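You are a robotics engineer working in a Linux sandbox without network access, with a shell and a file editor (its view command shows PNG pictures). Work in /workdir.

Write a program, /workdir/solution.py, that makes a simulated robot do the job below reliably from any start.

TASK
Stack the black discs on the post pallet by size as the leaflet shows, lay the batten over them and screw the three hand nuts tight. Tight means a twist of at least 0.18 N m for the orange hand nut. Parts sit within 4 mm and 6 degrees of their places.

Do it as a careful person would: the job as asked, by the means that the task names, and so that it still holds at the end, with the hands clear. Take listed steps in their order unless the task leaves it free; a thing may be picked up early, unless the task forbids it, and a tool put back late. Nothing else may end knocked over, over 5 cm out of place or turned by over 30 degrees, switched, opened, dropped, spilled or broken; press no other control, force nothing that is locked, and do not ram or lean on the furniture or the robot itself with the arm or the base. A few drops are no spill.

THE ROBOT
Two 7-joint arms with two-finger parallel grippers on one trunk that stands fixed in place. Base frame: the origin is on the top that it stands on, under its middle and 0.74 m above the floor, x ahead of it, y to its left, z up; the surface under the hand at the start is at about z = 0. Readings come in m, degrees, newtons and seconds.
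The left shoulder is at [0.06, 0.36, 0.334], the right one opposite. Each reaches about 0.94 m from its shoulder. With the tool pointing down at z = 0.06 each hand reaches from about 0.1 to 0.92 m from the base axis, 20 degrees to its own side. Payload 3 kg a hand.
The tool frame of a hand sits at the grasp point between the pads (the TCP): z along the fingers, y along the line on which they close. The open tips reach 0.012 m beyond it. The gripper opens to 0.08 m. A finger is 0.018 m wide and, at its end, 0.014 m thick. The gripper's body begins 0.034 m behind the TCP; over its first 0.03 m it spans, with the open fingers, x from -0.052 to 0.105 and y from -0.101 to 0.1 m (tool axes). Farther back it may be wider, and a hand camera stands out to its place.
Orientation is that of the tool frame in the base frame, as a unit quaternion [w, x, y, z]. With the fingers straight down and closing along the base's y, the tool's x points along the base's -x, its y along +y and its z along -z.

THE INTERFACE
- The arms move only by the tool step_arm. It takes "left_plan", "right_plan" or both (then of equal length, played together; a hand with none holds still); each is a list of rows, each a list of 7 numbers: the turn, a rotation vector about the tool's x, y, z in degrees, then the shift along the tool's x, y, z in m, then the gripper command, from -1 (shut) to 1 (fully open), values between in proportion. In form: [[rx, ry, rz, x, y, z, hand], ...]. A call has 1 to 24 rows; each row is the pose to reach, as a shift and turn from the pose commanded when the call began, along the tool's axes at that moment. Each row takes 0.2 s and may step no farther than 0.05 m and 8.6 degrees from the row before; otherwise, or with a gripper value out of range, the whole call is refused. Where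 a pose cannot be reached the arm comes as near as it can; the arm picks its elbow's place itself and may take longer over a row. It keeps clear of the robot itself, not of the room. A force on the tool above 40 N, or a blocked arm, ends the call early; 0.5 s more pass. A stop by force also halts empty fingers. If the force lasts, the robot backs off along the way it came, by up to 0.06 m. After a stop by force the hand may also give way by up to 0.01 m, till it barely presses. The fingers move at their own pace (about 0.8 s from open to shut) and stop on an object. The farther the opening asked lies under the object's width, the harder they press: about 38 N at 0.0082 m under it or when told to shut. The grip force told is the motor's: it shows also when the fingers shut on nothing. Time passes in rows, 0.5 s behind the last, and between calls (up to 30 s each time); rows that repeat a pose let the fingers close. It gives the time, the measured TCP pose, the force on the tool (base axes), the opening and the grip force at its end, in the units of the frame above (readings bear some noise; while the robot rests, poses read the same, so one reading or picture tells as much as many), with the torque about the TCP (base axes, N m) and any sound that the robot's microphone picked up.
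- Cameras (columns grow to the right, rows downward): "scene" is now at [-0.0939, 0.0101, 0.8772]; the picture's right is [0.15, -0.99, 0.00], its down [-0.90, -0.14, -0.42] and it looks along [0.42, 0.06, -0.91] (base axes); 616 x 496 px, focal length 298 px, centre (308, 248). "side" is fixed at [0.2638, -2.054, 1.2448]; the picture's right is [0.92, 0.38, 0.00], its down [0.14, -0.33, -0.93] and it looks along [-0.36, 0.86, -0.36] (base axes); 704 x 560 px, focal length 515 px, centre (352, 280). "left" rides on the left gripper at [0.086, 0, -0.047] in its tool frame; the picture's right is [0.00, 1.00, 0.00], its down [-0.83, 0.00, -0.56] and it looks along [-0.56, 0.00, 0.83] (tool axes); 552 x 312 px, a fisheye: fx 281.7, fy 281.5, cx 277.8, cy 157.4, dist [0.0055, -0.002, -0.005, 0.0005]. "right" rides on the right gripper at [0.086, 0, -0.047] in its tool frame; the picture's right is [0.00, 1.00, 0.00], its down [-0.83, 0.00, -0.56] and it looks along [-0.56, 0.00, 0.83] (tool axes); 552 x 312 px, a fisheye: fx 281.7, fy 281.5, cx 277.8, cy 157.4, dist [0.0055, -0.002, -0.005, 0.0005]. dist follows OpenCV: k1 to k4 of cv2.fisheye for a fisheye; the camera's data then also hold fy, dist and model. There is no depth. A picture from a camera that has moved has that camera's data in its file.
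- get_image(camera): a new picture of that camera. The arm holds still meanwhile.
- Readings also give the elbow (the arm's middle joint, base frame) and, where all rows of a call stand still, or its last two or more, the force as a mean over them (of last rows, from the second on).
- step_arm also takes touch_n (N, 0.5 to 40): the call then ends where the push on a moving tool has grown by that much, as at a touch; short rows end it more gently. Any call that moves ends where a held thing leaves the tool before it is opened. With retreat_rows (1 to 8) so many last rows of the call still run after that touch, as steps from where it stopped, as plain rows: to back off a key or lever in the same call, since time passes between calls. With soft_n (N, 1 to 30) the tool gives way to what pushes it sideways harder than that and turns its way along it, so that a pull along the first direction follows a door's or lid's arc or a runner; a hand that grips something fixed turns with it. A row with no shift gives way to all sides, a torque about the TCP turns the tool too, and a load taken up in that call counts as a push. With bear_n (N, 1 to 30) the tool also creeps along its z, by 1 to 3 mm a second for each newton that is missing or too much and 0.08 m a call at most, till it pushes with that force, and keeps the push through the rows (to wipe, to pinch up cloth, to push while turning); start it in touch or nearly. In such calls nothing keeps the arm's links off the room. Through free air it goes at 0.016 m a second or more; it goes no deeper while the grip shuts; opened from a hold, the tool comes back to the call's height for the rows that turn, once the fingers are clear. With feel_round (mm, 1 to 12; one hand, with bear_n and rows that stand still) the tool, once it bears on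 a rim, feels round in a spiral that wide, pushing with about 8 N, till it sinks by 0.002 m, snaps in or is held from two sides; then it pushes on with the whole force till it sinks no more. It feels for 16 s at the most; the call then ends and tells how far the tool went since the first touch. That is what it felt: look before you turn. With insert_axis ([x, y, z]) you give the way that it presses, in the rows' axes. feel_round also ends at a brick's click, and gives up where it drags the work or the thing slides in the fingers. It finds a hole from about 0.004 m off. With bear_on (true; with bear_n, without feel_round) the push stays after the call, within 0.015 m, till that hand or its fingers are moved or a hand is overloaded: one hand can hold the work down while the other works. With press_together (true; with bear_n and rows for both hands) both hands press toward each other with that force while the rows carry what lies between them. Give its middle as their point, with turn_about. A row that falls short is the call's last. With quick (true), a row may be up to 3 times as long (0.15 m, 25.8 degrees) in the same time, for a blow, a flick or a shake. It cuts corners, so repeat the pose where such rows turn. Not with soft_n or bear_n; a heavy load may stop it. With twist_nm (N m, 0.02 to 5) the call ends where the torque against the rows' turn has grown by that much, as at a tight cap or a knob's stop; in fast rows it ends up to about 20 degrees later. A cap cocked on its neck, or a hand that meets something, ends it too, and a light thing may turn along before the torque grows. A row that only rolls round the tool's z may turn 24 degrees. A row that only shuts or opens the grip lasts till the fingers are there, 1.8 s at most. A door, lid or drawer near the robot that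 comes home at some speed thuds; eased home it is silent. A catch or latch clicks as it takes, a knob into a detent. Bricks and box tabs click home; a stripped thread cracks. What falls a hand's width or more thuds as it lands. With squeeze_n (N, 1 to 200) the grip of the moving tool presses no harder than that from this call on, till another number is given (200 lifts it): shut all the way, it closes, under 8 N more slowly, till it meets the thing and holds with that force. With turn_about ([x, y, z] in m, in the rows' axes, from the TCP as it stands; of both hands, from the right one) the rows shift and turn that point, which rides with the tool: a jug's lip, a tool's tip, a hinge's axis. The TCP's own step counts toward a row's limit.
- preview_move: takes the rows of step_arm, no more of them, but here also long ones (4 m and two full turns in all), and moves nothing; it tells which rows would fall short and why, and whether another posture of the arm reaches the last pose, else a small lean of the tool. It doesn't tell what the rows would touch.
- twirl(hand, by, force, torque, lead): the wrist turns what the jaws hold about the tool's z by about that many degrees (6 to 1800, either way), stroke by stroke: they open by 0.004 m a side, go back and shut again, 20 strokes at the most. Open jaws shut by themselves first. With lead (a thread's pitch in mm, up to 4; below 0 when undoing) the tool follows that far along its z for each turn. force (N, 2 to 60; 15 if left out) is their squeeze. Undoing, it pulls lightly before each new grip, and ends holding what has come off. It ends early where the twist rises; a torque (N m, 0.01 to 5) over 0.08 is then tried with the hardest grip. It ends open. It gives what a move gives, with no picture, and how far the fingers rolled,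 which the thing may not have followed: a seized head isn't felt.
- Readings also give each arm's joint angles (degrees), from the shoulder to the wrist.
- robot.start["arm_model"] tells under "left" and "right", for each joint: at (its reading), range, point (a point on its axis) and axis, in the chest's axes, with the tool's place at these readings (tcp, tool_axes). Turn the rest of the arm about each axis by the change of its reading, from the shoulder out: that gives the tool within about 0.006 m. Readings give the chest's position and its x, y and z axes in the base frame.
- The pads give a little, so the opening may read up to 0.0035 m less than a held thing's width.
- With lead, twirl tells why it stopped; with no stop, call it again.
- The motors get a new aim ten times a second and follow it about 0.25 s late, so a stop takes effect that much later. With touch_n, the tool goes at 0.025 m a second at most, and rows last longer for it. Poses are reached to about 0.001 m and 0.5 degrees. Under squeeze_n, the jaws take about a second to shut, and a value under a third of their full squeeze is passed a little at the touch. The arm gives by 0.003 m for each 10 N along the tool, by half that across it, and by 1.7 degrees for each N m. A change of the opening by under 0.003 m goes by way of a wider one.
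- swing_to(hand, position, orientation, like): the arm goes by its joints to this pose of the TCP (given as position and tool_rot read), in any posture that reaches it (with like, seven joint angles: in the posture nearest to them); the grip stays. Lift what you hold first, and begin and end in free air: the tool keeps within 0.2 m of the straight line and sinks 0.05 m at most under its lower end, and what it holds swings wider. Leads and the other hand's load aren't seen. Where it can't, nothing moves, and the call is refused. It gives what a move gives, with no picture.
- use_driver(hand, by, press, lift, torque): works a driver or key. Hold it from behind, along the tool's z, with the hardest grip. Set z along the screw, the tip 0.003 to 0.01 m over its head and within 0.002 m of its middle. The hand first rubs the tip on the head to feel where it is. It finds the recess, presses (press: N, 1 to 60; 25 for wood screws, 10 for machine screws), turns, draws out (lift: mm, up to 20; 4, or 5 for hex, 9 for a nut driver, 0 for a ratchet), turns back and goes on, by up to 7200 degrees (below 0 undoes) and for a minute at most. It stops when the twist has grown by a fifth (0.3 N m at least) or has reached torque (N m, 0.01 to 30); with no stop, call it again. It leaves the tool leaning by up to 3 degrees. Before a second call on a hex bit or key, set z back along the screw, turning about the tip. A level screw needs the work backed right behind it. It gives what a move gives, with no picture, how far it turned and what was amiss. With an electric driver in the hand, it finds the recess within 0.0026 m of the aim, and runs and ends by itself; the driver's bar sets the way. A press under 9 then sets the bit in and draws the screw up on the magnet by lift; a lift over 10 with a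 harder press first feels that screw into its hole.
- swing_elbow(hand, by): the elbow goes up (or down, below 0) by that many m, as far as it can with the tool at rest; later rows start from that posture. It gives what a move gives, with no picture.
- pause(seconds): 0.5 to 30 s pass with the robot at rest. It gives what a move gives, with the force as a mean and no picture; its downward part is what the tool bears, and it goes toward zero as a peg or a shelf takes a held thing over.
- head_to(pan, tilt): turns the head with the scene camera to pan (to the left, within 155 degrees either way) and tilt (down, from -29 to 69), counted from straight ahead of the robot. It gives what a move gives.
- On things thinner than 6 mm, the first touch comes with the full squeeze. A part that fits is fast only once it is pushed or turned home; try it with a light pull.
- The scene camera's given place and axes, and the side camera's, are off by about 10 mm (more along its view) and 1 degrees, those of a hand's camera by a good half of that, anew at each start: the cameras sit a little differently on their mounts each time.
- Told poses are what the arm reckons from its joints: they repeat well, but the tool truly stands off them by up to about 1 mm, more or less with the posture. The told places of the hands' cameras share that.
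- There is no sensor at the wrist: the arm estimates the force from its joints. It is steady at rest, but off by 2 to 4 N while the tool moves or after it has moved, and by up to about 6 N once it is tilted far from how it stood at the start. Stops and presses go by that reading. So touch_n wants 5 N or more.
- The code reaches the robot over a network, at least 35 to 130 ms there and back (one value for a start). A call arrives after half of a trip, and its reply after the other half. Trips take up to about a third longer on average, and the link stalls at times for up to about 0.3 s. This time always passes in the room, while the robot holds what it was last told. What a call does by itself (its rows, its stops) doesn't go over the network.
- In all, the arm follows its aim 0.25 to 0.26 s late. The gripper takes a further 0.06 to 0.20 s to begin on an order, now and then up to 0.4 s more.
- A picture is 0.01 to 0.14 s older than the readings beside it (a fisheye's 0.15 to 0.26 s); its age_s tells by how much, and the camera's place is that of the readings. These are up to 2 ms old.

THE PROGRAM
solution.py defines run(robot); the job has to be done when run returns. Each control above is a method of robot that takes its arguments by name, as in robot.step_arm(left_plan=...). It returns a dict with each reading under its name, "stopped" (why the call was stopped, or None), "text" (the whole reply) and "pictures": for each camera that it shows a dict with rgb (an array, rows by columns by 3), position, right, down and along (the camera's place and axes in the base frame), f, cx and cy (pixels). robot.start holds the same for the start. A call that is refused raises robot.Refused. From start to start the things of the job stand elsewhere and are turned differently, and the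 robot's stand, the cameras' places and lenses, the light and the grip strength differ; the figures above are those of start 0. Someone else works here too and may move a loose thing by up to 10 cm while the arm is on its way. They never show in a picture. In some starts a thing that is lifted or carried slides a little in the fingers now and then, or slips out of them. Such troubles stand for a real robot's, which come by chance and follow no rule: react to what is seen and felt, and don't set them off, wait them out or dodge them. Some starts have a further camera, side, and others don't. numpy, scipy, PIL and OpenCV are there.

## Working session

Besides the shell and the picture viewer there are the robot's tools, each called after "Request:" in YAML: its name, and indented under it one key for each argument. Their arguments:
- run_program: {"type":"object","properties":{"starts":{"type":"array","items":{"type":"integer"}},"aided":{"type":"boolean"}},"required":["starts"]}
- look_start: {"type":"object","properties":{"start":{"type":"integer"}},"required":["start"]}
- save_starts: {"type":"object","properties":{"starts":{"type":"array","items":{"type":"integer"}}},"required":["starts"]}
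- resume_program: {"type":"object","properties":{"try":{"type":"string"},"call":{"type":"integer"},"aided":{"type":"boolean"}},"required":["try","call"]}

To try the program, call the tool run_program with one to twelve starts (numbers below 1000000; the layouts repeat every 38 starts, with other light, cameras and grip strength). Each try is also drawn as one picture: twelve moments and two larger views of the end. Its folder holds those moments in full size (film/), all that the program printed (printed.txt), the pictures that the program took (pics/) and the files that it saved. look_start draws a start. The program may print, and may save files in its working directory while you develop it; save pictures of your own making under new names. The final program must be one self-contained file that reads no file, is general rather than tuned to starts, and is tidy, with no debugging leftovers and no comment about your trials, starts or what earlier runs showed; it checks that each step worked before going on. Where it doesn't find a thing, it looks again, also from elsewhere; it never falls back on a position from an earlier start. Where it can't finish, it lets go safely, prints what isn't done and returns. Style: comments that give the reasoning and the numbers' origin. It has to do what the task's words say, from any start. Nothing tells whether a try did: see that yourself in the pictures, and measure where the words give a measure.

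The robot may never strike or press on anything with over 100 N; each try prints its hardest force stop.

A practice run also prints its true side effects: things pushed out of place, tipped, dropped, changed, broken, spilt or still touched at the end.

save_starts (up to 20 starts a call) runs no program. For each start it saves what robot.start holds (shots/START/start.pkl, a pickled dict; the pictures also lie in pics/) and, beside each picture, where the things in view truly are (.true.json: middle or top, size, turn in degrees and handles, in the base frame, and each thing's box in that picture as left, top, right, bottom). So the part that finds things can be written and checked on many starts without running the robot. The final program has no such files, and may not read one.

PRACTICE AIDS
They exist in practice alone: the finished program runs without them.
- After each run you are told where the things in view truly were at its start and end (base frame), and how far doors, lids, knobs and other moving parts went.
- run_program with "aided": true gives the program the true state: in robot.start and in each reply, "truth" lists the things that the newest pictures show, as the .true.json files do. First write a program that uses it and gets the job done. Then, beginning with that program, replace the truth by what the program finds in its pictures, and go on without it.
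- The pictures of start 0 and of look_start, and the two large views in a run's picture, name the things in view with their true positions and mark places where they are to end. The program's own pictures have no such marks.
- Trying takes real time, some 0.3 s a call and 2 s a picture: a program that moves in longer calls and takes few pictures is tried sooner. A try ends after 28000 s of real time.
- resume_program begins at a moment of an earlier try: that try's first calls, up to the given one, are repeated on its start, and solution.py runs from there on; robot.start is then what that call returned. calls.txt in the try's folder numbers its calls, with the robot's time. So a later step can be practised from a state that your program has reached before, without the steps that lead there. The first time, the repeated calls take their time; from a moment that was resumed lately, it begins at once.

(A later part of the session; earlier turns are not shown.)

```bash
cd /workdir && cat src/b_arm.py src/c_motion.py
```

```text
# ---------------------------------------------------------------------------------------------
# The arms' geometry, to choose postures and to keep off the room (the robot does not see to that)
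# ---------------------------------------------------------------------------------------------

# From robot.start["arm_model"]: with all joints at zero, the joints turn about z, y, z, y, z, y, z.
JOINT_RANGE = np.radians([[-164, 164], [-99, 99], [-164, 164], [6, 174], [-164, 164], [-33, 179],
                          [-209, 119]])
UPPER_ARM = np.array([0.0825, 0.0, 0.316])          # shoulder to elbow
FOREARM = np.array([-0.0825, 0.0, 0.384])           # elbow to wrist
WRIST_TO_TCP = np.array([-0.088, 0.0, 0.207])


def shoulder(hand):
    return np.array([0.06, 0.36 * SIDE[hand], 0.334])


def joint_signs(hand):
    """The readings of the two arms are mirror images of each other."""
    return np.array([-SIDE[hand], 1] * 3 + [-SIDE[hand]])


def link_frames(hand, q):
    """Origin and axes of the seven links for joint angles q (radians, one posture a row)."""
    angles = np.asarray(q) * joint_signs(hand)
    axes, R = [], np.eye(3)
    for i in range(7):
        R = R @ rot(1 if i % 2 else 2, angles[..., i])
        axes.append(R)
    start = shoulder(hand) + np.zeros(angles.shape[:-1] + (3,))
    elbow = start + axes[2] @ UPPER_ARM
    wrist = elbow + axes[3] @ FOREARM
    tcp = wrist + axes[5] @ WRIST_TO_TCP
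    return list(zip([start, start, start, elbow, wrist, wrist, tcp], axes))


def plain_posture(hand, P, R):
    """The joint angles (radians) for a tool pose with the elbow straight up and the forearm hardly rolled, or None.

    Each angle of the last joint fixes the wrist's place, and that fixes the shoulder and the elbow."""
    a7 = np.radians(np.arange(-205, 116)) * joint_signs(hand)[6]
    R6 = R @ rot(2, -a7)
    reach = P - R6 @ WRIST_TO_TCP - shoulder(hand)
    upper, fore = norm(UPPER_ARM), norm(FOREARM)
    cosine = ((reach ** 2).sum(1) - upper ** 2 - fore ** 2) / (2 * upper * fore)
    a4 = np.arccos(cosine.clip(-1, 1)) + np.arctan2(UPPER_ARM[0], UPPER_ARM[2]) - np.arctan2(FOREARM[0], FOREARM[2])
    in2 = UPPER_ARM + rot(1, a4) @ FOREARM
    a1 = np.arctan2(reach[:, 1], reach[:, 0])
    a2 = np.arctan2(norm(reach[:, :2], axis=1), reach[:, 2]) - np.arctan2(in2[:, 0], in2[:, 2])
    # The two joints that remain must make up this turn, which they can only where its entry [2, 1] is nil.
    rest = rot(1, -a2 - a4) @ rot(2, -a1) @ R6
    a5, a6 = np.arctan2(-rest[:, 0, 1], rest[:, 1, 1]), np.arctan2(-rest[:, 2, 0], rest[:, 2, 2])
    q = np.stack([a1, a2, 0 * a1, a4, a5, a6, a7], 1) * joint_signs(hand)
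    beyond = (abs(cosine) >= 1) | (abs(a5) > 1.0) | ((q < JOINT_RANGE[:, 0]) | (q > JOINT_RANGE[:, 1])).any(1)
    miss = abs(rest[:, 2, 1]) + beyond
    return q[miss.argmin()] if miss.min() < 0.012 else None


def beads(*rods):
    """Rows of (x, y, z, radius): balls strung along rods, each given as (from, to, radius)."""
    rows = []
    for a, b, radius in rods:
        count = int(np.ceil(norm(np.subtract(b, a)) / (0.8 * radius))) + 1
        rows += [(*centre, radius) for centre in np.linspace(a, b, count)]
    return np.array(rows)


# The outlines of the links, each in its own frame, as the cameras show them.
ARM_FOOT = beads(((0, 0, -0.32), (0, 0, -0.29), 0.071), ((0, 0, -0.26), (0, 0, -0.19), 0.062),
                 ((-0.09, -0.04, -0.30), (-0.09, 0.04, -0.30), 0.065))
LINKS = [beads(((0, 0, -0.17), (0, -0.03, -0.10), 0.058), ((0, -0.03, -0.10), (0, -0.07, 0), 0.058)),
         beads(((0, 0, 0), (0, 0.07, 0), 0.058), ((0, 0.07, 0), (0, 0, 0.19), 0.058)),
         beads(((0, 0, 0.21), (0.0825, 0.055, 0.316), 0.058)),
         beads(((0, 0, 0), (0, -0.055, 0), 0.058), ((0, -0.055, 0), (-0.0825, 0, 0.12), 0.058)),
         beads(((0, 0, -0.24), (0, 0.01, -0.19), 0.057), ((0, 0.06, -0.16), (0, 0.085, -0.04), 0.036),
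               ((0, 0.04, 0), (0, 0.08, 0), 0.05)),
         beads(((0, 0, 0), (-0.088, 0, -0.03), 0.052), ((-0.088, 0, 0.02), (-0.088, 0, 0.07), 0.047))]
HAND_BODY = beads(((0, -0.08, -0.055), (0, 0.08, -0.055), 0.023), ((0, -0.08, -0.085), (0, 0.08, -0.085), 0.025),
                  ((0.087, 0, -0.057), (0.087, 0, -0.057), 0.02), ((0.04, 0, -0.075), (0.065, 0, -0.065), 0.012),
                  ((-0.037, 0, -0.052), (-0.037, 0, -0.068), 0.018), ((0.05, 0.05, -0.13), (0.05, 0.05, -0.13), 0.028))
TRUNK = beads(((0, 0, 0.005), (0, 0, 0.035), 0.052), ((0, 0, 0.12), (-0.1, 0, 0.85), 0.022),     # foot and pole
              *[((-0.08, y, 0.09), (0.055, y, 0.09), 0.017) for y in (-0.012, 0.012)])             # their bracket


def fingers(opening):
    """Balls for the two fingers; these are 0.018 wide, 0.014 thick at the end and thicker behind."""
    return np.array([(x, side * (opening / 2 + y), z, radius) for side in (1, -1) for x, y, z, radius in
                     ((-0.004, 0.007, 0.005, 0.007), (0.004, 0.007, 0.005, 0.007), (0, 0.013, -0.02, 0.014))])


def placed(balls, origin, axes):
    """Balls given in a frame (or in an array of frames), in the base frame."""
    centres = np.asarray(origin)[..., None, :] + balls[:, :3] @ np.swapaxes(axes, -1, -2)
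    return np.concatenate([centres, np.broadcast_to(balls[:, 3:], centres.shape[:-1] + (1,))], -1)


def part_balls(part, P=np.zeros(3), R=np.eye(3)):
    """Balls that fill a part, in the base frame or in that of a tool at P, R."""
    width, height = SIZE[part.kind]
    if part.kind == 'batten':
        end = BATTEN_LENGTH / 2 - 0.005
        balls = beads(*[((-end, y, height / 2), (end, y, height / 2), 0.008) for y in (-0.011, 0.011)])
    else:
        balls = np.array([(*turn(angle)[:2, 0] * (width - height) / 2, height / 2, height / 2) for angle in range(0, 360, 30)])
    return np.column_stack([(part.to_base(balls[:, :3]) - P) @ R, balls[:, 3]])


def gap(a, b):
    """The least distance between two sets of balls."""
    apart = norm(a[..., :, None, :3] - b[..., None, :, :3], axis=-1)
    return (apart - a[..., :, None, 3] - b[..., None, :, 3]).min((-1, -2))


def arm_balls(hand, q):
    return [placed(balls, *frame) for balls, frame in zip(LINKS + [HAND_BODY], link_frames(hand, q))]


def robot_gap(hand, q, other_q):
    """How much room an arm in the postures q has to its own column, the trunk and the other arm.

    The robot itself halts an arm about 0.03 from its column and 0.035 from the other arm."""
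    links = arm_balls(hand, q)
    inner, outer, moving = (np.concatenate(some, -2) for some in (links[:2], links[4:], links[2:]))
    other = OTHER[hand]
    other_arm = np.concatenate([placed(ARM_FOOT, shoulder(other), np.eye(3))] + arm_balls(other, other_q))
    return np.min([gap(outer, placed(ARM_FOOT, shoulder(hand), np.eye(3))) - 0.025, gap(outer, inner) - 0.025,
                   gap(moving, other_arm) - 0.03, gap(moving, TRUNK)], 0)


def slab_distance(sideways, above):
    """Distance from an upright body, given how far a point lies beside it and above it."""
    return np.hypot(sideways.clip(0), above.clip(0)) + np.maximum(sideways, above).clip(None, 0)


def distance_from(thing, points):
    """How far points are from a thing on the table; below zero inside it."""
    x, y, z = np.moveaxis(thing.to_own(points), -1, 0)
    if thing.kind == 'leaflet':
        length, depth, height = LEAFLET_SIZE
        off_face = (abs(y) * height + (z - height) * depth / 2) / np.hypot(height, depth / 2)
        return slab_distance(abs(x) - length / 2, np.maximum(off_face, z - height))
    if thing.kind == 'pallet':
        deck = slab_distance(slab_distance(abs(x) - DECK_SIZE[0] / 2, abs(y) - DECK_SIZE[1] / 2), z - DECK_Z)
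        from_post = np.hypot(np.minimum(abs(x), abs(abs(x) - POST_X[2])), y)
        return np.minimum(deck, slab_distance(from_post - POST_RADIUS, z - POST_TOP))
    width, height = SIZE[thing.kind]
    if thing.kind == 'batten':
        return slab_distance(slab_distance(abs(x) - BATTEN_LENGTH / 2, abs(y) - width / 2), z - height)
    return slab_distance(np.hypot(x, y) - width / 2, z - height)


def wall_behind(things):
    """How near the wall may be: the leaflet stands before it, and till that is found the table's depth of 0.68 counts."""
    length, depth, _ = LEAFLET_SIZE
    return max((thing.xy[0] + abs(turn(thing.yaw)[0, :2]) @ (length, depth) / 2
                for thing in things if thing.kind == 'leaflet'), default=0.68)


def room_gap(balls, things):
    """How far a set of balls stays from the wall and from the things."""
    distance = wall_behind(things) - balls[..., 0]
    for thing in things:
        distance = np.minimum(distance, distance_from(thing, balls[..., :3]))
    return (distance - balls[..., 3]).min(-1)
# ---------------------------------------------------------------------------------------------
# Moving the arms
# ---------------------------------------------------------------------------------------------

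# With the tool down and the elbow up, the elbow's stop keeps the TCP 0.30 from the shoulder's
# axis, and the arm is straight at 0.79.
PLAIN_REACH = (0.315, 0.765)
TWIST_RANGE = (-195, 105)                   # the last joint's range, less a margin
SWERVE = 25                                 # takes a hand between its column and the trunk out to the front
CARRY_Z = 0.16                              # fingers and load clear the posts from here up
SAFE_Z = 0.34                               # fingers and load clear the leaflet from here up
# Parked outward and back, an arm turns the narrow side of its shoulder to the other one. It reaches out
# so far that its upper arm leans; upright, that would leave the shoulder free to turn.
PARK = {hand: (np.array([-0.39, 0.81 * SIDE[hand], 0.42]), down(135 * SIDE[hand])) for hand in HANDS}
PARKED = {hand: plain_posture(hand, *PARK[hand]) for hand in HANDS}
TOUCH_N = 7                                 # the force reading is off by up to 4 N while moving
GENTLY = 0.002                              # a row's length: 0.01 a second
NO_LOAD = np.zeros((0, 4))
FEET = np.concatenate([TRUNK] + [placed(ARM_FOOT, shoulder(hand), np.eye(3)) for hand in HANDS])


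class Setback(Exception):
    """A step did not work out; it may be worth another try."""


def reach_of(hand, xy):
    """Distance and bearing of a place from the shoulder's axis."""
    x, y = (np.asarray(xy)[..., :2] - shoulder(hand)[:2]).T
    return np.hypot(x, y), np.degrees(np.arctan2(y, x))


def out_of_reach(hand, xy, margin=0.0):
    """How far a place lies outside the ring that the hand reaches in the plain posture."""
    reach = reach_of(hand, xy)[0]
    return np.maximum(PLAIN_REACH[0] + margin - reach, reach - PLAIN_REACH[1] + margin).clip(0)


def twist_of(hand, xy, yaw):
    """The last joint's angle in the plain posture."""
    return wrap(SIDE[hand] * (yaw - reach_of(hand, xy)[1]) + 45) - 45


def can_twist(hand, xy, yaw):
    return TWIST_RANGE[0] < twist_of(hand, xy, yaw) < TWIST_RANGE[1]


def to_polar(hand, P, R):
    """A pose as (reach, bearing, z, twist, tilt): straight lines in these go round the arm's own
    column and never turn the last joint past its stops."""
    tilt = np.degrees(np.arctan2(R[2, 0], -R[2, 2]))
    return np.array([*reach_of(hand, P), P[2], twist_of(hand, P, yaw_of(R)), tilt])


def from_polar(hand, polar):
    reach, bearing, z, twist, tilt = polar
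    return at(shoulder(hand) + reach * turn(bearing)[:, 0], z), down(bearing + SIDE[hand] * twist, tilt)


def angle_between(A, B):
    return np.degrees(Rotation.from_matrix(A.T @ B).magnitude())


def polar_line(hand, a, b, stride):
    """Poses from a to b, one for each row, starting and ending at half speed."""
    sweep = np.radians(abs(b[1] - a[1])) * max(a[0], b[0])
    length = norm([sweep, b[0] - a[0], b[2] - a[2]])
    angle = abs(b[1] - a[1] + SIDE[hand] * (b[3] - a[3])) + abs(b[4] - a[4])
    count = int(np.ceil(max(length / stride, angle / 8.0) - 0.02))
    shares = (np.arange(count) + 0.5) / max(count, 1)
    return [from_polar(hand, a + (b - a) * share) for share in (*shares, 1.0)] if count else []


def legs_between(hand, corners, stride):
    return [polar_line(hand, a, b, stride) for a, b in zip(corners, corners[1:])]


def way_up(polar, height, swerve, nearest=PLAIN_REACH[0]):
    """The corners, in polar terms, of a way up to a height. Near its column an arm has little room to
    rise, so it first goes outward, and before that swerves to the front if the trunk is in the way."""
    corners = np.array([polar] * 4)
    if polar[0] < nearest:
        corners[1:, 1] -= np.sign(polar[1]) * swerve
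        corners[2:, 0] = nearest
    corners[3, 2] = max(polar[2], height)
    return corners


def first_roomy(options, room_of, ample=0.02, least=0.007):
    """The first option with ample room, else the roomiest if that will do, else None."""
    best = None
    for option in options:
        room = room_of(option)
        if room >= ample:
            return option
        if room >= least:
            best, least = option, room
    return best


class Arms:
    """Moves the hands to poses in the base frame, round the things that it is told of."""

    def __init__(self, robot):
        self.robot = robot
        self.reading = robot.start
        self.aim = {hand: self.pose(hand) for hand in HANDS}       # rows count from this pose
        self.jaws = {hand: 0.08 for hand in HANDS}                 # the opening asked for
        self.load = {hand: NO_LOAD for hand in HANDS}              # balls in the tool's frame

    def pose(self, hand):
        w, x, y, z = self.reading[hand + '_tool_rot']
        return np.array(self.reading[hand + '_position']), Rotation.from_quat([x, y, z, w]).as_matrix()

    def joints(self, hand):
        return np.radians(self.reading[hand + '_joint angles'])

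    def opening(self, hand):
        return self.reading[hand + '_opening']

    def note(self, hand, reading, aim=None):
        """Keeps a reply. Returns whether the hand got to its aim; if not, it goes on from where it is."""
        def within(length, angle):
            P, R = self.pose(hand)
            return aim is not None and not reading['stopped'] and norm(P - aim[0]) < length and angle_between(R, aim[1]) < angle

        self.reading = reading
        if aim is not None and not reading['stopped'] and not within(0.0025, 1.5):
            self.reading = self.robot.pause(seconds=0.5)            # after fast rows the arm lags
        self.aim[hand] = aim if within(0.0025, 1.5) else self.pose(hand)
        return within(0.004, 2)

    def follow(self, hand, poses, **options):
        """Plays poses as rows. Twenty rows of 8 degrees keep a call under half a turn."""
        for first in range(0, len(poses), 20):
            P0, R0 = self.aim[hand]
            rows = [[*Rotation.from_matrix(R0.T @ R).as_rotvec(degrees=True), *(R0.T @ (P - P0)),
                     self.jaws[hand] / 0.04 - 1] for P, R in poses[first:first + 20]]
            reading = self.robot.step_arm(**{hand + '_plan': np.array(rows).tolist()}, **options)
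            if not self.note(hand, reading, poses[first + len(rows) - 1]):
                return False
        return True

    def straight(self, hand, P, R=None, stride=0.03, **options):
        P0, R0 = self.aim[hand]
        R = R0 if R is None else R
        count = max(1, int(np.ceil(max(norm(P - P0) / stride, angle_between(R0, R) / 8.0))))
        swing = Rotation.from_matrix(R0.T @ R).as_rotvec()
        return self.follow(hand, [(P0 + (P - P0) * share, R0 @ Rotation.from_rotvec(swing * share).as_matrix())
                                  for share in np.arange(1, count + 1) / count], **options)

    def rise(self, hand, z):
        P = self.aim[hand][0]
        return P[2] >= z or self.straight(hand, at(P, z))

    def lower(self, hand, z, stride=0.004):
        """Straight down to a height, feeling for a touch. Returns whether the way was free.

        The stride sets the speed; where a touch is likely, GENTLY keeps its jolt near 20 N."""
        return self.straight(hand, at(self.aim[hand][0], z), stride=stride, touch_n=TOUCH_N)

    def settle(self, hand, xy):
        """Takes out a sideways miss. The joints stick, so it is no use going for less than 0.0006."""
        for _ in range(3):
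            miss = at(xy - self.pose(hand)[0][:2], 0)
            if norm(miss) > 0.0006:
                self.straight(hand, self.aim[hand][0] + miss)

    def roll(self, hand, by, step, opening, sink=0.0, **options):
        """Sets the jaws, then turns the tool about its own z and sinks along it. Returns the angle turned."""
        P, R = self.aim[hand]
        count = int(np.ceil(abs(by) / step))
        shares = np.arange(0 if opening != self.jaws[hand] else 1, count + 1) / count
        self.jaws[hand] = opening
        rows = [[0.0, 0.0, by * share, 0.0, 0.0, sink * share, opening / 0.04 - 1] for share in shares]
        reading = self.robot.step_arm(**{hand + '_plan': np.array(rows).tolist()}, **options)
        self.note(hand, reading, (P + sink * R[:, 2], R @ turn(by)))
        return by + wrap(yaw_of(R) - yaw_of(self.pose(hand)[1]) - by)

    def grip(self, hand, opening, **options):
        self.jaws[hand] = float(np.clip(opening, 0, 0.08))
        self.follow(hand, [self.aim[hand]], **options)

    def swing(self, hand, P, R):
        """Goes by the joints to a pose, in the plain posture. Returns whether it got there; None if the robot will not."""
        x, y, z, w = Rotation.from_matrix(R).as_quat().tolist()
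        try:
            reading = self.robot.swing_to(hand=hand, position=P.tolist(), orientation=[w, x, y, z],
                                          like=np.degrees(plain_posture(hand, P, R)).tolist())
        except self.robot.Refused:
            return None
        return self.note(hand, reading, (P, R))

    def clearance(self, hand, q, things, opening=None):
        """How far the arm in the postures q, with its load, stays from the robot and from the things."""
        tool = link_frames(hand, q)[-1]
        tips = placed(np.concatenate([fingers(opening or self.jaws[hand] or self.opening(hand)), self.load[hand]]), *tool)
        links = np.concatenate(arm_balls(hand, q)[2:], -2)
        # The fingers go where they are sent to within 0.002; the rest gets 0.005 more room.
        # The other arm is parked whenever this one works.
        return np.min([robot_gap(hand, q, PARKED[OTHER[hand]]), room_gap(links, things),
                       (links[..., 2] - links[..., 3]).min(-1) + 0.005,
                       room_gap(tips, things) + 0.005, gap(tips, FEET) + 0.005], 0)

    def path_clearance(self, hand, poses, things, opening=None):
        q = [plain_posture(hand, P, R) for P, R in poses]
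        if any(posture is None for posture in q):
            return -1.0
        return self.clearance(hand, np.array(q), things, opening).min()

    def way_to(self, hand, P, R, things):
        """Three runs of poses that lead up, across and down to a pose in the plain posture, or None.

        The first choice is just over the posts, in case someone has shifted the pallet."""
        start, goal = to_polar(hand, *self.aim[hand]), to_polar(hand, P, R)
        stride = 0.03 if len(self.load[hand]) else 0.045

        def way_at(height, swerve, nearest, farthest):
            up, onto = way_up(start, height, swerve, nearest), way_up(goal, height, swerve, nearest)[::-1]
            corners = np.array([*up, up[-1], onto[0], *onto])
            corners[4:6, 0] = corners[4:6, 0].clip(None, farthest)      # drawn in, it passes in front of the leaflet
            legs = legs_between(hand, corners, stride)
            return sum(legs[:4], []), legs[4], sum(legs[5:], [])

        ways = (way_at(height, swerve, nearest, farthest)
                for swerve, nearest in ((0, PLAIN_REACH[0]), (SWERVE, PLAIN_REACH[0]), (0, 0))
                for height in (CARRY_Z, 0.24, SAFE_Z, 0.10, 0.06) for farthest in (1, 0.42))
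        ends = self.path_clearance(hand, [self.aim[hand], (P, R)], things)
        return first_roomy(ways, lambda way: self.path_clearance(hand, sum(way, [(P, R)]), things),
                           np.clip(ends - 0.002, 0.006, 0.03), 0.006)

    def cross(self, hand, poses):
        """Goes along a line in polar terms. Over rows the robot would let the elbow drift, so the arm swings:
        in pieces that are so short that it keeps within 0.017 of the line."""
        (near, first), (far, last) = reach_of(hand, self.aim[hand][0]), reach_of(hand, poses[-1][0])
        for piece in np.array_split(np.arange(len(poses)), 1 + int(max(abs(last - first) / 80, abs(far - near) / 0.2))):
            there = self.swing(hand, *poses[piece[-1]])
            if there is None:                # rows are let nearer to the robot itself than swings
                there = self.follow(hand, [poses[i] for i in piece])
            if not there:
                return False
        return True

    def go(self, hand, way):
        if way is None:
            raise Setback('no free way for the %s hand' % hand)
        up, across, onto = way
        if len(across) < 4 or min(across[0][0][2], across[-1][0][2]) < CARRY_Z - 0.001:     # low down, rows are truer
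            there = self.follow(hand, up + across + onto)
        else:
            there = self.follow(hand, up) and self.cross(hand, across) and self.follow(hand, onto)
        if not there:
            raise Setback('the %s hand did not get through (%s)' % (hand, self.reading['stopped']))

    def travel(self, hand, P, R, things):
        way = self.way_to(hand, P, R, things)
        if way is None and not len(self.load[hand]):        # it may take one height to get out and another to get in
            self.go(hand, self.way_to(hand, *self.stage(hand), things))
            way = self.way_to(hand, P, R, things)
        self.go(hand, way)

    def stage(self, hand):
        """A free pose high up ahead of the arm's column."""
        bearing = np.clip(SIDE[hand] * reach_of(hand, self.aim[hand][0])[1], -30, 60) * SIDE[hand]
        return from_polar(hand, (0.40, bearing, 0.30, -90, 0))

    def straighten(self, hand):
        """Brings an arm in free air back into the plain posture; over many rows its elbow drifts."""
        plain = plain_posture(hand, *self.aim[hand])
        if plain is not None and self.aim[hand][0][2] > 0.15 and abs(plain - self.joints(hand)).max() > 0.3:
            self.swing(hand, *self.aim[hand])
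```

```bash
cd /workdir && cat src/d_shot.py src/e_pallet.py src/f_parts.py
```

```text
# ---------------------------------------------------------------------------------------------
# Pictures, and fitting known outlines to them
# ---------------------------------------------------------------------------------------------

def told_mount(picture, P, R):
    """A hand camera's turn (rotation vector) and place in the tool's frame, as the robot tells them."""
    axes = np.array([picture['right'], picture['down'], picture['along']]).T
    return np.array([*Rotation.from_matrix(R.T @ axes).as_rotvec(), *(R.T @ (picture['position'] - P))])


def circle(radius, count=48):
    angle = np.linspace(0, 2 * np.pi, count, endpoint=False)
    return radius * np.stack([np.cos(angle), np.sin(angle), 0 * angle], 1)


def box(x, y, z):
    """Points all over a box; with a fisheye, its corners alone would not span its picture."""
    return np.stack(np.meshgrid(*[np.linspace(*ends, 7) for ends in (x, y, z)]), -1).reshape(-1, 3)


def grid(x, y, z, pitch):
    """Points on a level plane, with x along the columns and y along the rows."""
    X, Y = np.meshgrid(np.arange(x[0], x[1] + pitch / 2, pitch), np.arange(y[0], y[1] + pitch / 2, pitch))
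    return np.stack([X, Y, np.full_like(X, z)], -1)


def sample(image, pixels):
    pixels = np.asarray(pixels, np.float32)
    flat = pixels.reshape(len(pixels), -1, 2)
    return cv2.remap(image, flat, None, cv2.INTER_LINEAR, borderMode=cv2.BORDER_REPLICATE).reshape(pixels.shape[:-1])


class Shot:
    """A picture from a hand's camera, with the pose of that hand.

    The mount is shared by all shots of a hand, so that calibrating it corrects earlier shots too."""

    def __init__(self, picture, pose, opening, mount):
        self.pose, self.mount = pose, mount
        self.focal, self.centre = np.array([picture['f'], picture['fy']]), np.array([picture['cx'], picture['cy']])
        self.distortion = [*picture['dist'][::-1], 1.0]
        # Logarithms make contrasts the same in any light; the 10 keeps the grain down in the dark.
        red, green, blue = np.log(cv2.GaussianBlur(picture['rgb'].astype(np.float32), (0, 0), 0.7) + 10).transpose(2, 0, 1)
        self.light, self.redness, self.paleness = (red + green) / 2, red - green, blue - red
        self.fingers = [box((-0.012, 0.012), side * (opening / 2 + np.array(y)), z) @ pose[1].T + pose[0]
                        for side in (1, -1) for y, z in (((-0.002, 0.018), (-0.012, 0.013)), ((0.002, 0.030), (-0.04, -0.005)))]

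    def camera(self):
        P, R = self.pose
        return P + R @ self.mount[3:], R @ Rotation.from_rotvec(self.mount[:3]).as_matrix()

    def project(self, points):
        origin, axes = self.camera()
        local = (points - origin) @ axes
        aside = norm(local[..., :2], axis=-1) + 1e-12
        angle = np.arctan2(aside, local[..., 2])
        bent = angle * np.polyval(self.distortion, np.minimum(angle, 1.3) ** 2)      # 1.3 rad lies past the corners
        return self.centre + self.focal * local[..., :2] * (bent / aside)[..., None]

    def clear_of(self, bodies=(), margin=2):
        """Which pixels show neither the fingers nor these convex bodies (each given as points)."""
        mask = np.zeros(self.light.shape, np.float32)
        mask[3:-3, 3:-3] = 1
        for body in (*self.fingers, *bodies):
            hull = cv2.convexHull(self.project(body).round().astype(np.int32))
            cv2.fillConvexPoly(mask, hull, 0)
            cv2.polylines(mask, [hull], True, 0, 2 * margin)
        return mask


def find_edges(shot, image, points, onward, reach, line=False):
    """Looks across an outline that runs counterclockwise, up to reach pixels to either side, for where
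    the image rises outward most steeply, or for a thin dark line.

    Returns the pixels found, the outline's normals in the picture and how strong each find is."""
    pixels = shot.project(points)
    along = shot.project(points + 1e-5 * onward) - pixels
    along /= norm(along, axis=1, keepdims=True)
    normals = np.stack([-along[:, 1], along[:, 0]], 1)
    steps = np.arange(-reach - 2.5, reach + 2.6, 0.5)
    across = pixels[:, None] + steps[:, None] * normals[:, None]
    profile = sum(sample(image, across + shift * along[:, None]) for shift in (-1, 0, 1)) / 3
    if line:
        response = np.minimum(profile[:, :-8], profile[:, 8:]) - profile[:, 4:-4]
    else:
        response = profile[:, 6:-2] - profile[:, 2:-6]
    steps = steps[4:-4]
    best = 1 + (response * (1 - 0.3 * (steps / reach) ** 2))[:, 1:-1].argmax(1)       # near finds are likelier
    before, peak, after = (response[np.arange(len(best)), best + i] for i in (-1, 0, 1))
    between = ((after - before) / (2 * np.maximum(2 * peak - before - after, 1e-6))).clip(-1, 1)
    return pixels + (steps[best] + 0.5 * between)[:, None] * normals, normals, peak
# ---------------------------------------------------------------------------------------------
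# Finding the pallet by what is printed on its deck, and calibrating the cameras on it
# ---------------------------------------------------------------------------------------------

RING_RADIUS = (0.0315, 0.0265, 0.0215)       # the rings printed round the posts
RINGS = np.concatenate([circle(radius) + (x, 0, DECK_Z) for radius, x in zip(RING_RADIUS, POST_X)])
RINGS_ONWARD = np.tile(np.cross(UP, circle(1.0)), (3, 1))
RINGS_FOUND = 0.05                           # the rings score about 0.15, other print about 0.03
PRINT_PITCH = 0.0005
PRINT_GRID = grid((-0.144, 0.144), (-0.064, 0.064), DECK_Z, PRINT_PITCH)


def upright(xy, radius, low, high):
    return np.concatenate([circle(radius, 24) + at(xy, z) for z in np.linspace(low, high, 4)])


def posts_of(pallet):
    return [pallet.to_base(upright((x, 0), POST_RADIUS + 0.001, DECK_Z, POST_TOP)) for x in POST_X]


def ink(shot, points, pitch, hidden=(), black=np.inf):
    """A top view of the thin dark lines (under 0.007 wide) at a grid of points, and where it is valid.

    It is not valid behind the hidden bodies, nor on broad patches that are darker than the rest by black."""
    pixels = shot.project(points)
    light = sample(shot.light, pixels)
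    kernel = np.ones((2 * int(round(0.0035 / pitch)) + 1,) * 2, np.uint8)
    ground = cv2.morphologyEx(light, cv2.MORPH_CLOSE, kernel)
    valid = (sample(shot.clear_of(hidden), pixels) > 0.99) & (cv2.erode(ground, kernel) > np.median(ground) - black)
    return ground - light, valid


def search_rings(shot, frame, span, heights):
    """The best place for the three rings within span of a frame's origin: (score, pallet, height).

    A camera that sits too low or high on its mount shows the deck at another height."""
    pitch, yaws = 0.0015, np.arange(0, 360, 1.0)
    from_middle = norm(grid((-0.039, 0.039), (-0.039, 0.039), 0, pitch), axis=-1)
    to_end = turn(yaws)[:, :2, 0] * POST_X[2] / pitch
    best = (-1.0, None, None)
    for height in heights:
        points = frame.to_base(grid((-span[0], span[0]), (-span[1], span[1]), height, pitch))
        dark, valid = ink(shot, points, pitch)
        dark = np.minimum(dark, 0.08) * valid                  # faint lines count as much as bold ones
        maps = []
        for radius in RING_RADIUS:
            on, near = (np.exp(-0.5 * ((from_middle - radius) / width) ** 2) for width in (0.001, 0.003))
            maps.append(cv2.filter2D(dark, -1, (on / on.sum() - near / near.sum()).astype(np.float32)))
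        rows, columns = np.unravel_index(np.argpartition(-maps[1], 300, axis=None)[:300], dark.shape)
        middles = np.stack([columns, rows], 1)[:, None]
        scores = np.array([sample(score, middles + side * to_end) for score, side in zip(maps, (-1, 0, 1))])
        total = scores.sum(0) + 3 * scores.min(0)
        i, j = np.unravel_index(total.argmax(), total.shape)
        if total[i, j] > best[0]:
            best = (total[i, j], Thing('pallet', points[rows[i], columns[i], :2], wrap(frame.yaw + yaws[j])), height)
    return best


def find_rings(shot, pallet, reach, height=DECK_Z):
    """Where the rings show near their expected place: (points on the pallet, pixels, normals)."""
    pixels, normals, strength = find_edges(shot, shot.light, pallet.to_base(RINGS) + (height - DECK_Z) * UP,
                                           RINGS_ONWARD @ turn(pallet.yaw).T, reach, line=True)
    seen = (strength > 0.015) & (sample(shot.clear_of(posts_of(pallet)), pixels) > 0.99)
    return RINGS[seen], pixels[seen], normals[seen]


def calibrate(shots, pallet):
    """Corrects the mount of the shots' camera so that they all put the rings in one place.

    The shots are taken at several yaws and heights: only the true mount makes them agree.
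    Returns the pallet's place and the shots that show it."""
    searches = [search_rings(shot, pallet, (0.17, 0.08), DECK_Z + np.arange(-0.024, 0.025, 0.003)) for shot in shots]
    good = [i for i, (score, found, _) in enumerate(searches) if score > RINGS_FOUND and abs(wrap(found.yaw - pallet.yaw)) < 8]
    if np.ptp([0] + [wrap(yaw_of(shots[i].pose[1]) - yaw_of(shots[good[0]].pose[1])) for i in good]) < 80:
        raise Setback('the pallet shows in too few pictures to calibrate a camera')
    finds = [find_rings(shots[i], searches[i][1], 3, searches[i][2]) for i in good]
    shots = [shots[i] for i in good]
    mount, told = shots[0].mount, shots[0].mount.copy()
    spread = np.array([0.01] * 3 + [0.006] * 3)         # a mount is off by about 0.6 degrees and 0.006

    def misses(values):
        mount[:] = told + spread * values[:6]
        trial = Thing('pallet', values[6:8], values[8])
        return np.concatenate([((shot.project(trial.to_base(points)) - pixels) * normals).sum(1)
                               for shot, (points, pixels, normals) in zip(shots, finds)] + [0.3 * values[:6]])

    values = np.array([0.0] * 6 + [*pallet.xy, pallet.yaw])
    for _ in range(2):
        values = least_squares(misses, values, loss='soft_l1', f_scale=0.3, x_scale='jac').x
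        miss, pallet = np.median(abs(misses(values))), Thing('pallet', values[6:8], values[8])
        finds = [find_rings(shot, pallet, 2) for shot in shots]
    if miss > 0.6:                                      # pixels; the arm's own errors leave 0.1 to 0.3
        mount[:] = told
        raise Setback('the pictures of the pallet do not agree')
    return pallet, shots


def learn_print(shots, pallet):
    """The deck's rings and labels in the pallet's frame. The labels stay in sight beside full stacks."""
    total, weights = 0, 1e-6
    for shot in shots:
        points = pallet.to_base(PRINT_GRID)
        dark, valid = ink(shot, points, PRINT_PITCH, posts_of(pallet))
        weight = valid * (0.2 / norm(points - shot.camera()[0], axis=-1)) ** 6       # near views are the sharpest
        total, weights = total + weight * dark, weights + weight
    return (total / weights).astype(np.float32)


def align_print(shot, pallet, pattern, hidden):
    """Moves the pallet, by up to some 0.004, till its print matches the shot: (likeness, pallet).

    hidden(pallet) gives the bodies known to stand in front of the deck; a stray disc is told by its black."""
    x, y = PRINT_GRID[..., 0], PRINT_GRID[..., 1]
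    for blur in (5, 5, 3, 2, 1.5, 1.5):
        dark, valid = ink(shot, pallet.to_base(PRINT_GRID), PRINT_PITCH, hidden(pallet), black=0.9)
        if (pattern * valid).sum() < 0.1 * pattern.sum():
            return 0.0, pallet
        seen, known = (cv2.GaussianBlur(image * valid, (0, 0), blur) for image in (dark, pattern))
        by_y, by_x = np.gradient(known, PRINT_PITCH)
        # seen = gain * (known, shifted and turned a little) + offset
        terms = np.stack([-by_x, -by_y, by_x * y - by_y * x, known, np.ones_like(x)], -1)[valid]
        dx, dy, angle, gain, _ = np.linalg.lstsq(terms, seen[valid], rcond=None)[0]
        if gain < 0.05:
            return 0.0, pallet
        pallet = Thing('pallet', pallet.to_base([dx / gain, dy / gain, 0])[:2], pallet.yaw + np.degrees(angle / gain))
    return np.corrcoef(seen[valid], known[valid])[0, 1], pallet


def search_print(shot, pallet, pattern, hidden):
    """The likeliest places of the print within 0.13 and 40 degrees of where the pallet was."""
    pitch, places = 4 * PRINT_PITCH, []
    small = cv2.GaussianBlur(pattern, (0, 0), 2)[::4, ::4]
    small = small - cv2.GaussianBlur(small, (0, 0), 4)
    for yaw in pallet.yaw + np.arange(-40, 41, 2.0):
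        frame = Thing('pallet', pallet.xy, yaw)
        points = frame.to_base(grid((-0.274, 0.274), (-0.194, 0.194), DECK_Z, pitch))
        dark, valid = ink(shot, points, pitch, hidden)
        score = cv2.matchTemplate(np.minimum(dark, 0.3) * valid, small, cv2.TM_CCORR)
        _, peak, _, (column, row) = cv2.minMaxLoc(score)
        places.append((peak, Thing('pallet', points[row + len(small) // 2, column + small.shape[1] // 2, :2], yaw)))
    return [place for _, place in sorted(places, key=lambda entry: -entry[0])[:4]]
# ---------------------------------------------------------------------------------------------
# Finding the loose parts and the leaflet
# ---------------------------------------------------------------------------------------------

TABLE = ((-0.06, 0.76), (-0.78, 0.78))       # the extent of the table top in x and y
BATTEN_HOLE = 0.0055                         # radius
NUT_HUB = 0.005                              # a nut's lobed head stands on a narrow hub this high


def outline_of(kind):
    """A part's outline from above, counterclockwise: points, and the way onward at each."""
    radius = SIZE[kind][0] / 2
    if kind == 'batten':
        along, across = np.linspace(-1, 1, 50) * (BATTEN_LENGTH / 2 - 0.004), np.linspace(-1, 1, 10) * (radius - 0.004)
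        half = [(x, -radius, 0, 1, 0, 0) for x in along] + [(BATTEN_LENGTH / 2, y, 0, 0, 1, 0) for y in across]
        whole = np.concatenate([half, np.negative(half)])
        return whole[:, :3], whole[:, 3:]
    points = circle(radius, 72)
    if kind == 'nut':                         # six lobes, with hollows 0.0028 deep between them
        points *= 1 - 0.0014 / radius * (1 - np.cos(6 * np.radians(np.arange(0, 360, 5))))[:, None]
    onward = np.roll(points, -1, 0) - np.roll(points, 1, 0)
    return points, onward / norm(onward, axis=1, keepdims=True)


def bodies_of(things):
    """Convex sets of points that cover these things, to hide them in a shot."""
    bodies = []
    for thing in things:
        if thing.kind == 'leaflet':
            length, depth, height = np.add(LEAFLET_SIZE, 0.03)
            points = box((-length / 2, length / 2), (-depth / 2, depth / 2), (0, height))
            points[:, 1] *= 1.1 - points[:, 2] / height
        elif thing.kind == 'pallet':
            points = box(*[(-side / 2 - 0.003, side / 2 + 0.003) for side in DECK_SIZE], (0, DECK_Z))
            bodies += posts_of(thing)
        else:                                 # 0.001 wider, for the play of a part on its post
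            rim, onward = outline_of(thing.kind)
            rim = (rim + 0.001 * np.cross(onward, UP))[::3]
            points = np.concatenate([rim, rim + SIZE[thing.kind][1] * UP])
        bodies.append(thing.to_base(points))
    return bodies


@dataclass
class Sighting:
    part: Thing
    swell: float             # by how much the outline seen lies outside the part's own
    likeness: float          # the share of the outline in view along which an edge was found
    in_view: float           # the share of the outline that is in view
    distance: float          # from the camera


def fit_part(shot, part, reaches, clear):
    """Fits a part's silhouette to the shot, looking for it within each of these reaches (pixels) in turn."""
    points, onward = outline_of(part.kind)
    outward = np.cross(onward, UP)
    rim = len(points)
    if part.kind == 'batten':                 # seen from near, its ends are out of the picture but its holes are not
        points = np.concatenate([points] + [circle(BATTEN_HOLE, 24) + (x, 0, 0) for x in POST_X])
        onward = np.concatenate([onward] + [np.cross(UP, circle(1.0, 24))] * 3)
        outward = np.concatenate([outward, np.zeros((72, 3))])
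    image, least = (shot.light, 0.12) if part.kind in DISCS else (-shot.redness, 0.05)
    origin, swell = shot.camera()[0], 0.0
    # What a step costs, against a miss of one pixel: 0.001 in x and y, a degree of yaw, 0.001 of swell.
    cost = np.diag([0.05, 0.05, 1e3 if part.kind in DISCS else 0.05, 0.05])
    for reach in reaches:
        # The silhouette follows the foot of the sides that face the camera, and the top of the others.
        on_top = ((part.to_own(origin) - points) * outward).sum(1) <= 0
        level = np.where(on_top, SIZE[part.kind][1], NUT_HUB * (part.kind == 'nut'))
        outline = part.to_base(points + swell * outward + level[:, None] * UP)
        ways, expected = onward @ turn(part.yaw).T, shot.project(outline)
        pixels, normals, strength = find_edges(shot, image, outline, ways, reach)
        strong = strength > least
        if len(points) > rim:
            pixels[rim:], _, strength = find_edges(shot, shot.light, outline[rim:], ways[rim:], reach)
            strong[rim:] = strength > 0.08
        in_view = sample(clear, expected) > 0.99
        used = in_view & strong & (sample(clear, pixels) > 0.99)
        if used.sum() < 8:
            return Sighting(part, 0.0, 0.0, in_view.mean(), norm(at(part.xy, part.z) - origin))
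        off = ((pixels - expected) * normals).sum(1) + 0.5       # in the logarithm, blur draws an edge to its dark side
        moves = ((0.001, 0, 0), (0, 0.001, 0), np.radians(np.cross(UP, outline - at(part.xy, 0))),
                 0.001 * outward @ turn(part.yaw).T)
        slopes = np.stack([((shot.project(outline + 0.01 * np.array(move)) - expected) * normals).sum(1) * 100
                           for move in moves], 1)
        weight = used * 1.0
        for _ in range(6):                                        # stray edges lose their weight
            step = np.linalg.solve(slopes.T @ (weight[:, None] * slopes) + cost ** 2, slopes.T @ (weight * off))
            miss = off - slopes @ step
            weight = used / (1 + (miss / (0.25 * reach)) ** 2)
        part, swell = replace(part, xy=part.xy + 0.001 * step[:2], yaw=part.yaw + step[2]), swell + 0.001 * step[3]
    return Sighting(part, swell, (used & (abs(miss) < 1.3)).sum() / in_view.sum(), in_view.mean(),
                    norm(at(part.xy, part.z) - origin))


def disc_like(radius):
    return min(DISCS, key=lambda kind: abs(SIZE[kind][0] / 2 - radius))


def sight_part(shot, guess, clear):
    """Fits a part whose place is known to within 0.006; a disc's size and a nut's yaw are open."""
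    reach = max(3.0, 0.006 * shot.focal[0] / norm(at(guess.xy, guess.z) - shot.camera()[0]))
    sighting = fit_part(shot, guess, (reach, reach / 2 + 1), clear)
    part = sighting.part
    if part.kind in DISCS:
        trials = [replace(part, kind=disc_like(SIZE[part.kind][0] / 2 + sighting.swell))]
    else:
        trials = [replace(part, yaw=part.yaw + more) for more in ((0, 20, 40) if part.kind == 'nut' else (0,))]
    return max((fit_part(shot, trial, (reach / 3 + 2, 3, 2), clear) for trial in trials), key=lambda s: s.likeness)


def is_sound(sighting, in_view=0.6, likeness=0.78):
    """Sizes differ by 0.005 in radius; blur shrinks or swells an outline by up to a pixel."""
    return (sighting.likeness > likeness and sighting.in_view >= in_view
            and abs(sighting.swell) < 0.0012 + sighting.distance / 280)


def find_parts(shot, hidden, z=0.0):
    """All parts that a shot shows lying at a height: dark and red patches whose outlines fit."""
    pitch = 0.002
    points = grid(*TABLE, z + 0.008, pitch)
    pixels = shot.project(points)
    clear = shot.clear_of(hidden)
    valid = (sample(clear, pixels) > 0.99) & (norm((points - shot.camera()[0])[..., :2], axis=-1) < 0.48)
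    if valid.sum() < 1000:
        return []
    light, redness = (seen - np.median(seen[valid]) for seen in (sample(shot.light, pixels), sample(shot.redness, pixels)))
    guesses = []
    for darker in (0.6, 1.0, 1.5):            # the darker levels tell a disc from the hand's shadow round it
        patches = valid & (light < -darker) & (redness < 0.15)
        patches = cv2.morphologyEx(patches.astype(np.uint8), cv2.MORPH_CLOSE, np.ones((5, 5), np.uint8))
        depth = cv2.distanceTransform(patches, cv2.DIST_L2, 5) * pitch
        peaks = (depth == cv2.dilate(depth, np.ones((15, 15)))) & (depth > 0.014) & (depth < 0.038)
        for row, column in np.argwhere(peaks):
            around = circle((depth[row, column] + 0.015) / pitch)[None, :, :2] + (column, row)
            if sample(patches, around).mean() < 0.3:
                guesses.append(Thing(disc_like(depth[row, column]), points[row, column, :2]))
    patches = cv2.morphologyEx((valid & (redness > 0.17)).astype(np.uint8), cv2.MORPH_OPEN, np.ones((3, 3), np.uint8))
    for contour in cv2.findContours(patches, cv2.RETR_EXTERNAL, cv2.CHAIN_APPROX_SIMPLE)[0]:
        middle, sides, angle = cv2.minAreaRect(contour)
        xy = points[0, 0, :2] + pitch * np.array(middle)
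        if 0.02 < pitch * min(sides) and pitch * max(sides) < 0.07:
            guesses.append(Thing('nut', xy))
        elif 0.025 < pitch * min(sides) < 0.07 and 0.12 < pitch * max(sides) < 0.3:
            # If an end is out of view, the middle lies off the patch's, one way or the other.
            yaw, missing = angle + 90 * (sides[1] > sides[0]), BATTEN_LENGTH - pitch * max(sides)
            guesses += [Thing('batten', xy + way * missing / 2 * turn(yaw)[:2, 0], yaw)
                        for way in ((1, -1) if missing > 0.008 else (0,))]
    found, tried = [], []
    for guess in guesses:
        if not any(norm(guess.xy - xy) < 0.006 for xy in tried):
            tried.append(guess.xy)
            found.append(sight_part(shot, replace(guess, z=z), clear))
    return best_of([sighting for sighting in found if is_sound(sighting)])


def best_of(sightings):
    """Of sightings that overlap, the nearest and clearest."""
    kept = []
    for one in sorted(sightings, key=lambda s: s.distance / (s.likeness * s.in_view)):
        if all(distance_from(other.part, at(one.part.xy, 0)) > 0.005 for other in kept):
            kept.append(one)
    return kept


def count_discs(shot, xy, kind):
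    """How many discs sit on a post: below the top one's far rim the picture is dark, above it not."""
    rim = outline_of(kind)[0]
    away = xy - shot.camera()[0][:2]
    rim = rim[rim[:, :2] @ away > 0.5 * norm(rim[0]) * norm(away)]
    levels = DECK_Z + (np.arange(COUNT[kind] + 2) + 0.5) * SIZE[kind][1]
    light = sample(shot.light, shot.project(rim + at(xy, 0) + levels[:, None, None] * UP))
    steps = np.median(np.diff(light, axis=0), axis=1)
    return steps.argmax() + 1 if steps.max() > 0.45 else 0       # the step at a rim is 0.75 to 2, at print under 0.3


def find_leaflet(shots):
    """The leaflet's place: where its face toward the cameras is white along its border and its surroundings are not."""
    length, depth, height = LEAFLET_SIZE
    slope = np.hypot(height, depth / 2)

    def border(inset):
        """Points along the foot and the two sides of the face; up is measured along its slope."""
        spots = [(x, inset) for x in np.linspace(-0.45, 0.45, 12) * length]
        spots += [(side * (length / 2 - inset), up) for side in (1, -1) for up in np.linspace(0.1, 0.9, 6) * slope]
        x, up = np.transpose(spots)
        return np.stack([x, -depth / 2 * (1 - up / slope), height * up / slope], 1)

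    views = []
    for shot in shots:
        clear = shot.clear_of()
        table = shot.project(grid(*TABLE, 0, 0.02))
        on_table = sample(clear, table) > 0.99
        paler, lighter = (image - np.median(sample(image, table)[on_table]) for image in (shot.paleness, shot.light))
        white = cv2.morphologyEx(((paler > 0.22) & (lighter > -0.5)).astype(np.float32), cv2.MORPH_CLOSE, np.ones((5, 5)))
        views.append((shot, cv2.GaussianBlur(white, (0, 0), 1.5), clear))

    def score(places, inset):
        total = np.zeros(len(places))
        for shot, white, clear in views:
            inside, outside = (shot.project(border(way) @ np.swapaxes(turn(places[:, 2]), 1, 2)
                                            + (places * [1, 1, 0])[:, None]) for way in (inset, -inset))
            total += ((sample(white, inside) - sample(white, outside)) * sample(clear, inside) * sample(clear, outside)).sum(1)
        return total

    # It stands to be read from the robot, so its length lies across x.
    places = np.stack(np.meshgrid(np.arange(0.25, 0.76, 0.025), np.arange(-0.5, 0.51, 0.025), np.arange(-130, -49, 10)), -1)
    for inset, step in ((0.025, (0.008, 0.008, 2.5)), (0.012, (0.003, 0.003, 1.0)), (0.007, (0, 0, 0))):
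        places = places.reshape(-1, 3)
        scores = score(places, inset)
        best = places[scores.argmax()]
        places = best + np.stack(np.meshgrid(*[np.arange(-4, 5) * size for size in step]), -1)
    return Thing('leaflet', best[:2], best[2]) if scores.max() > 10 else None
```

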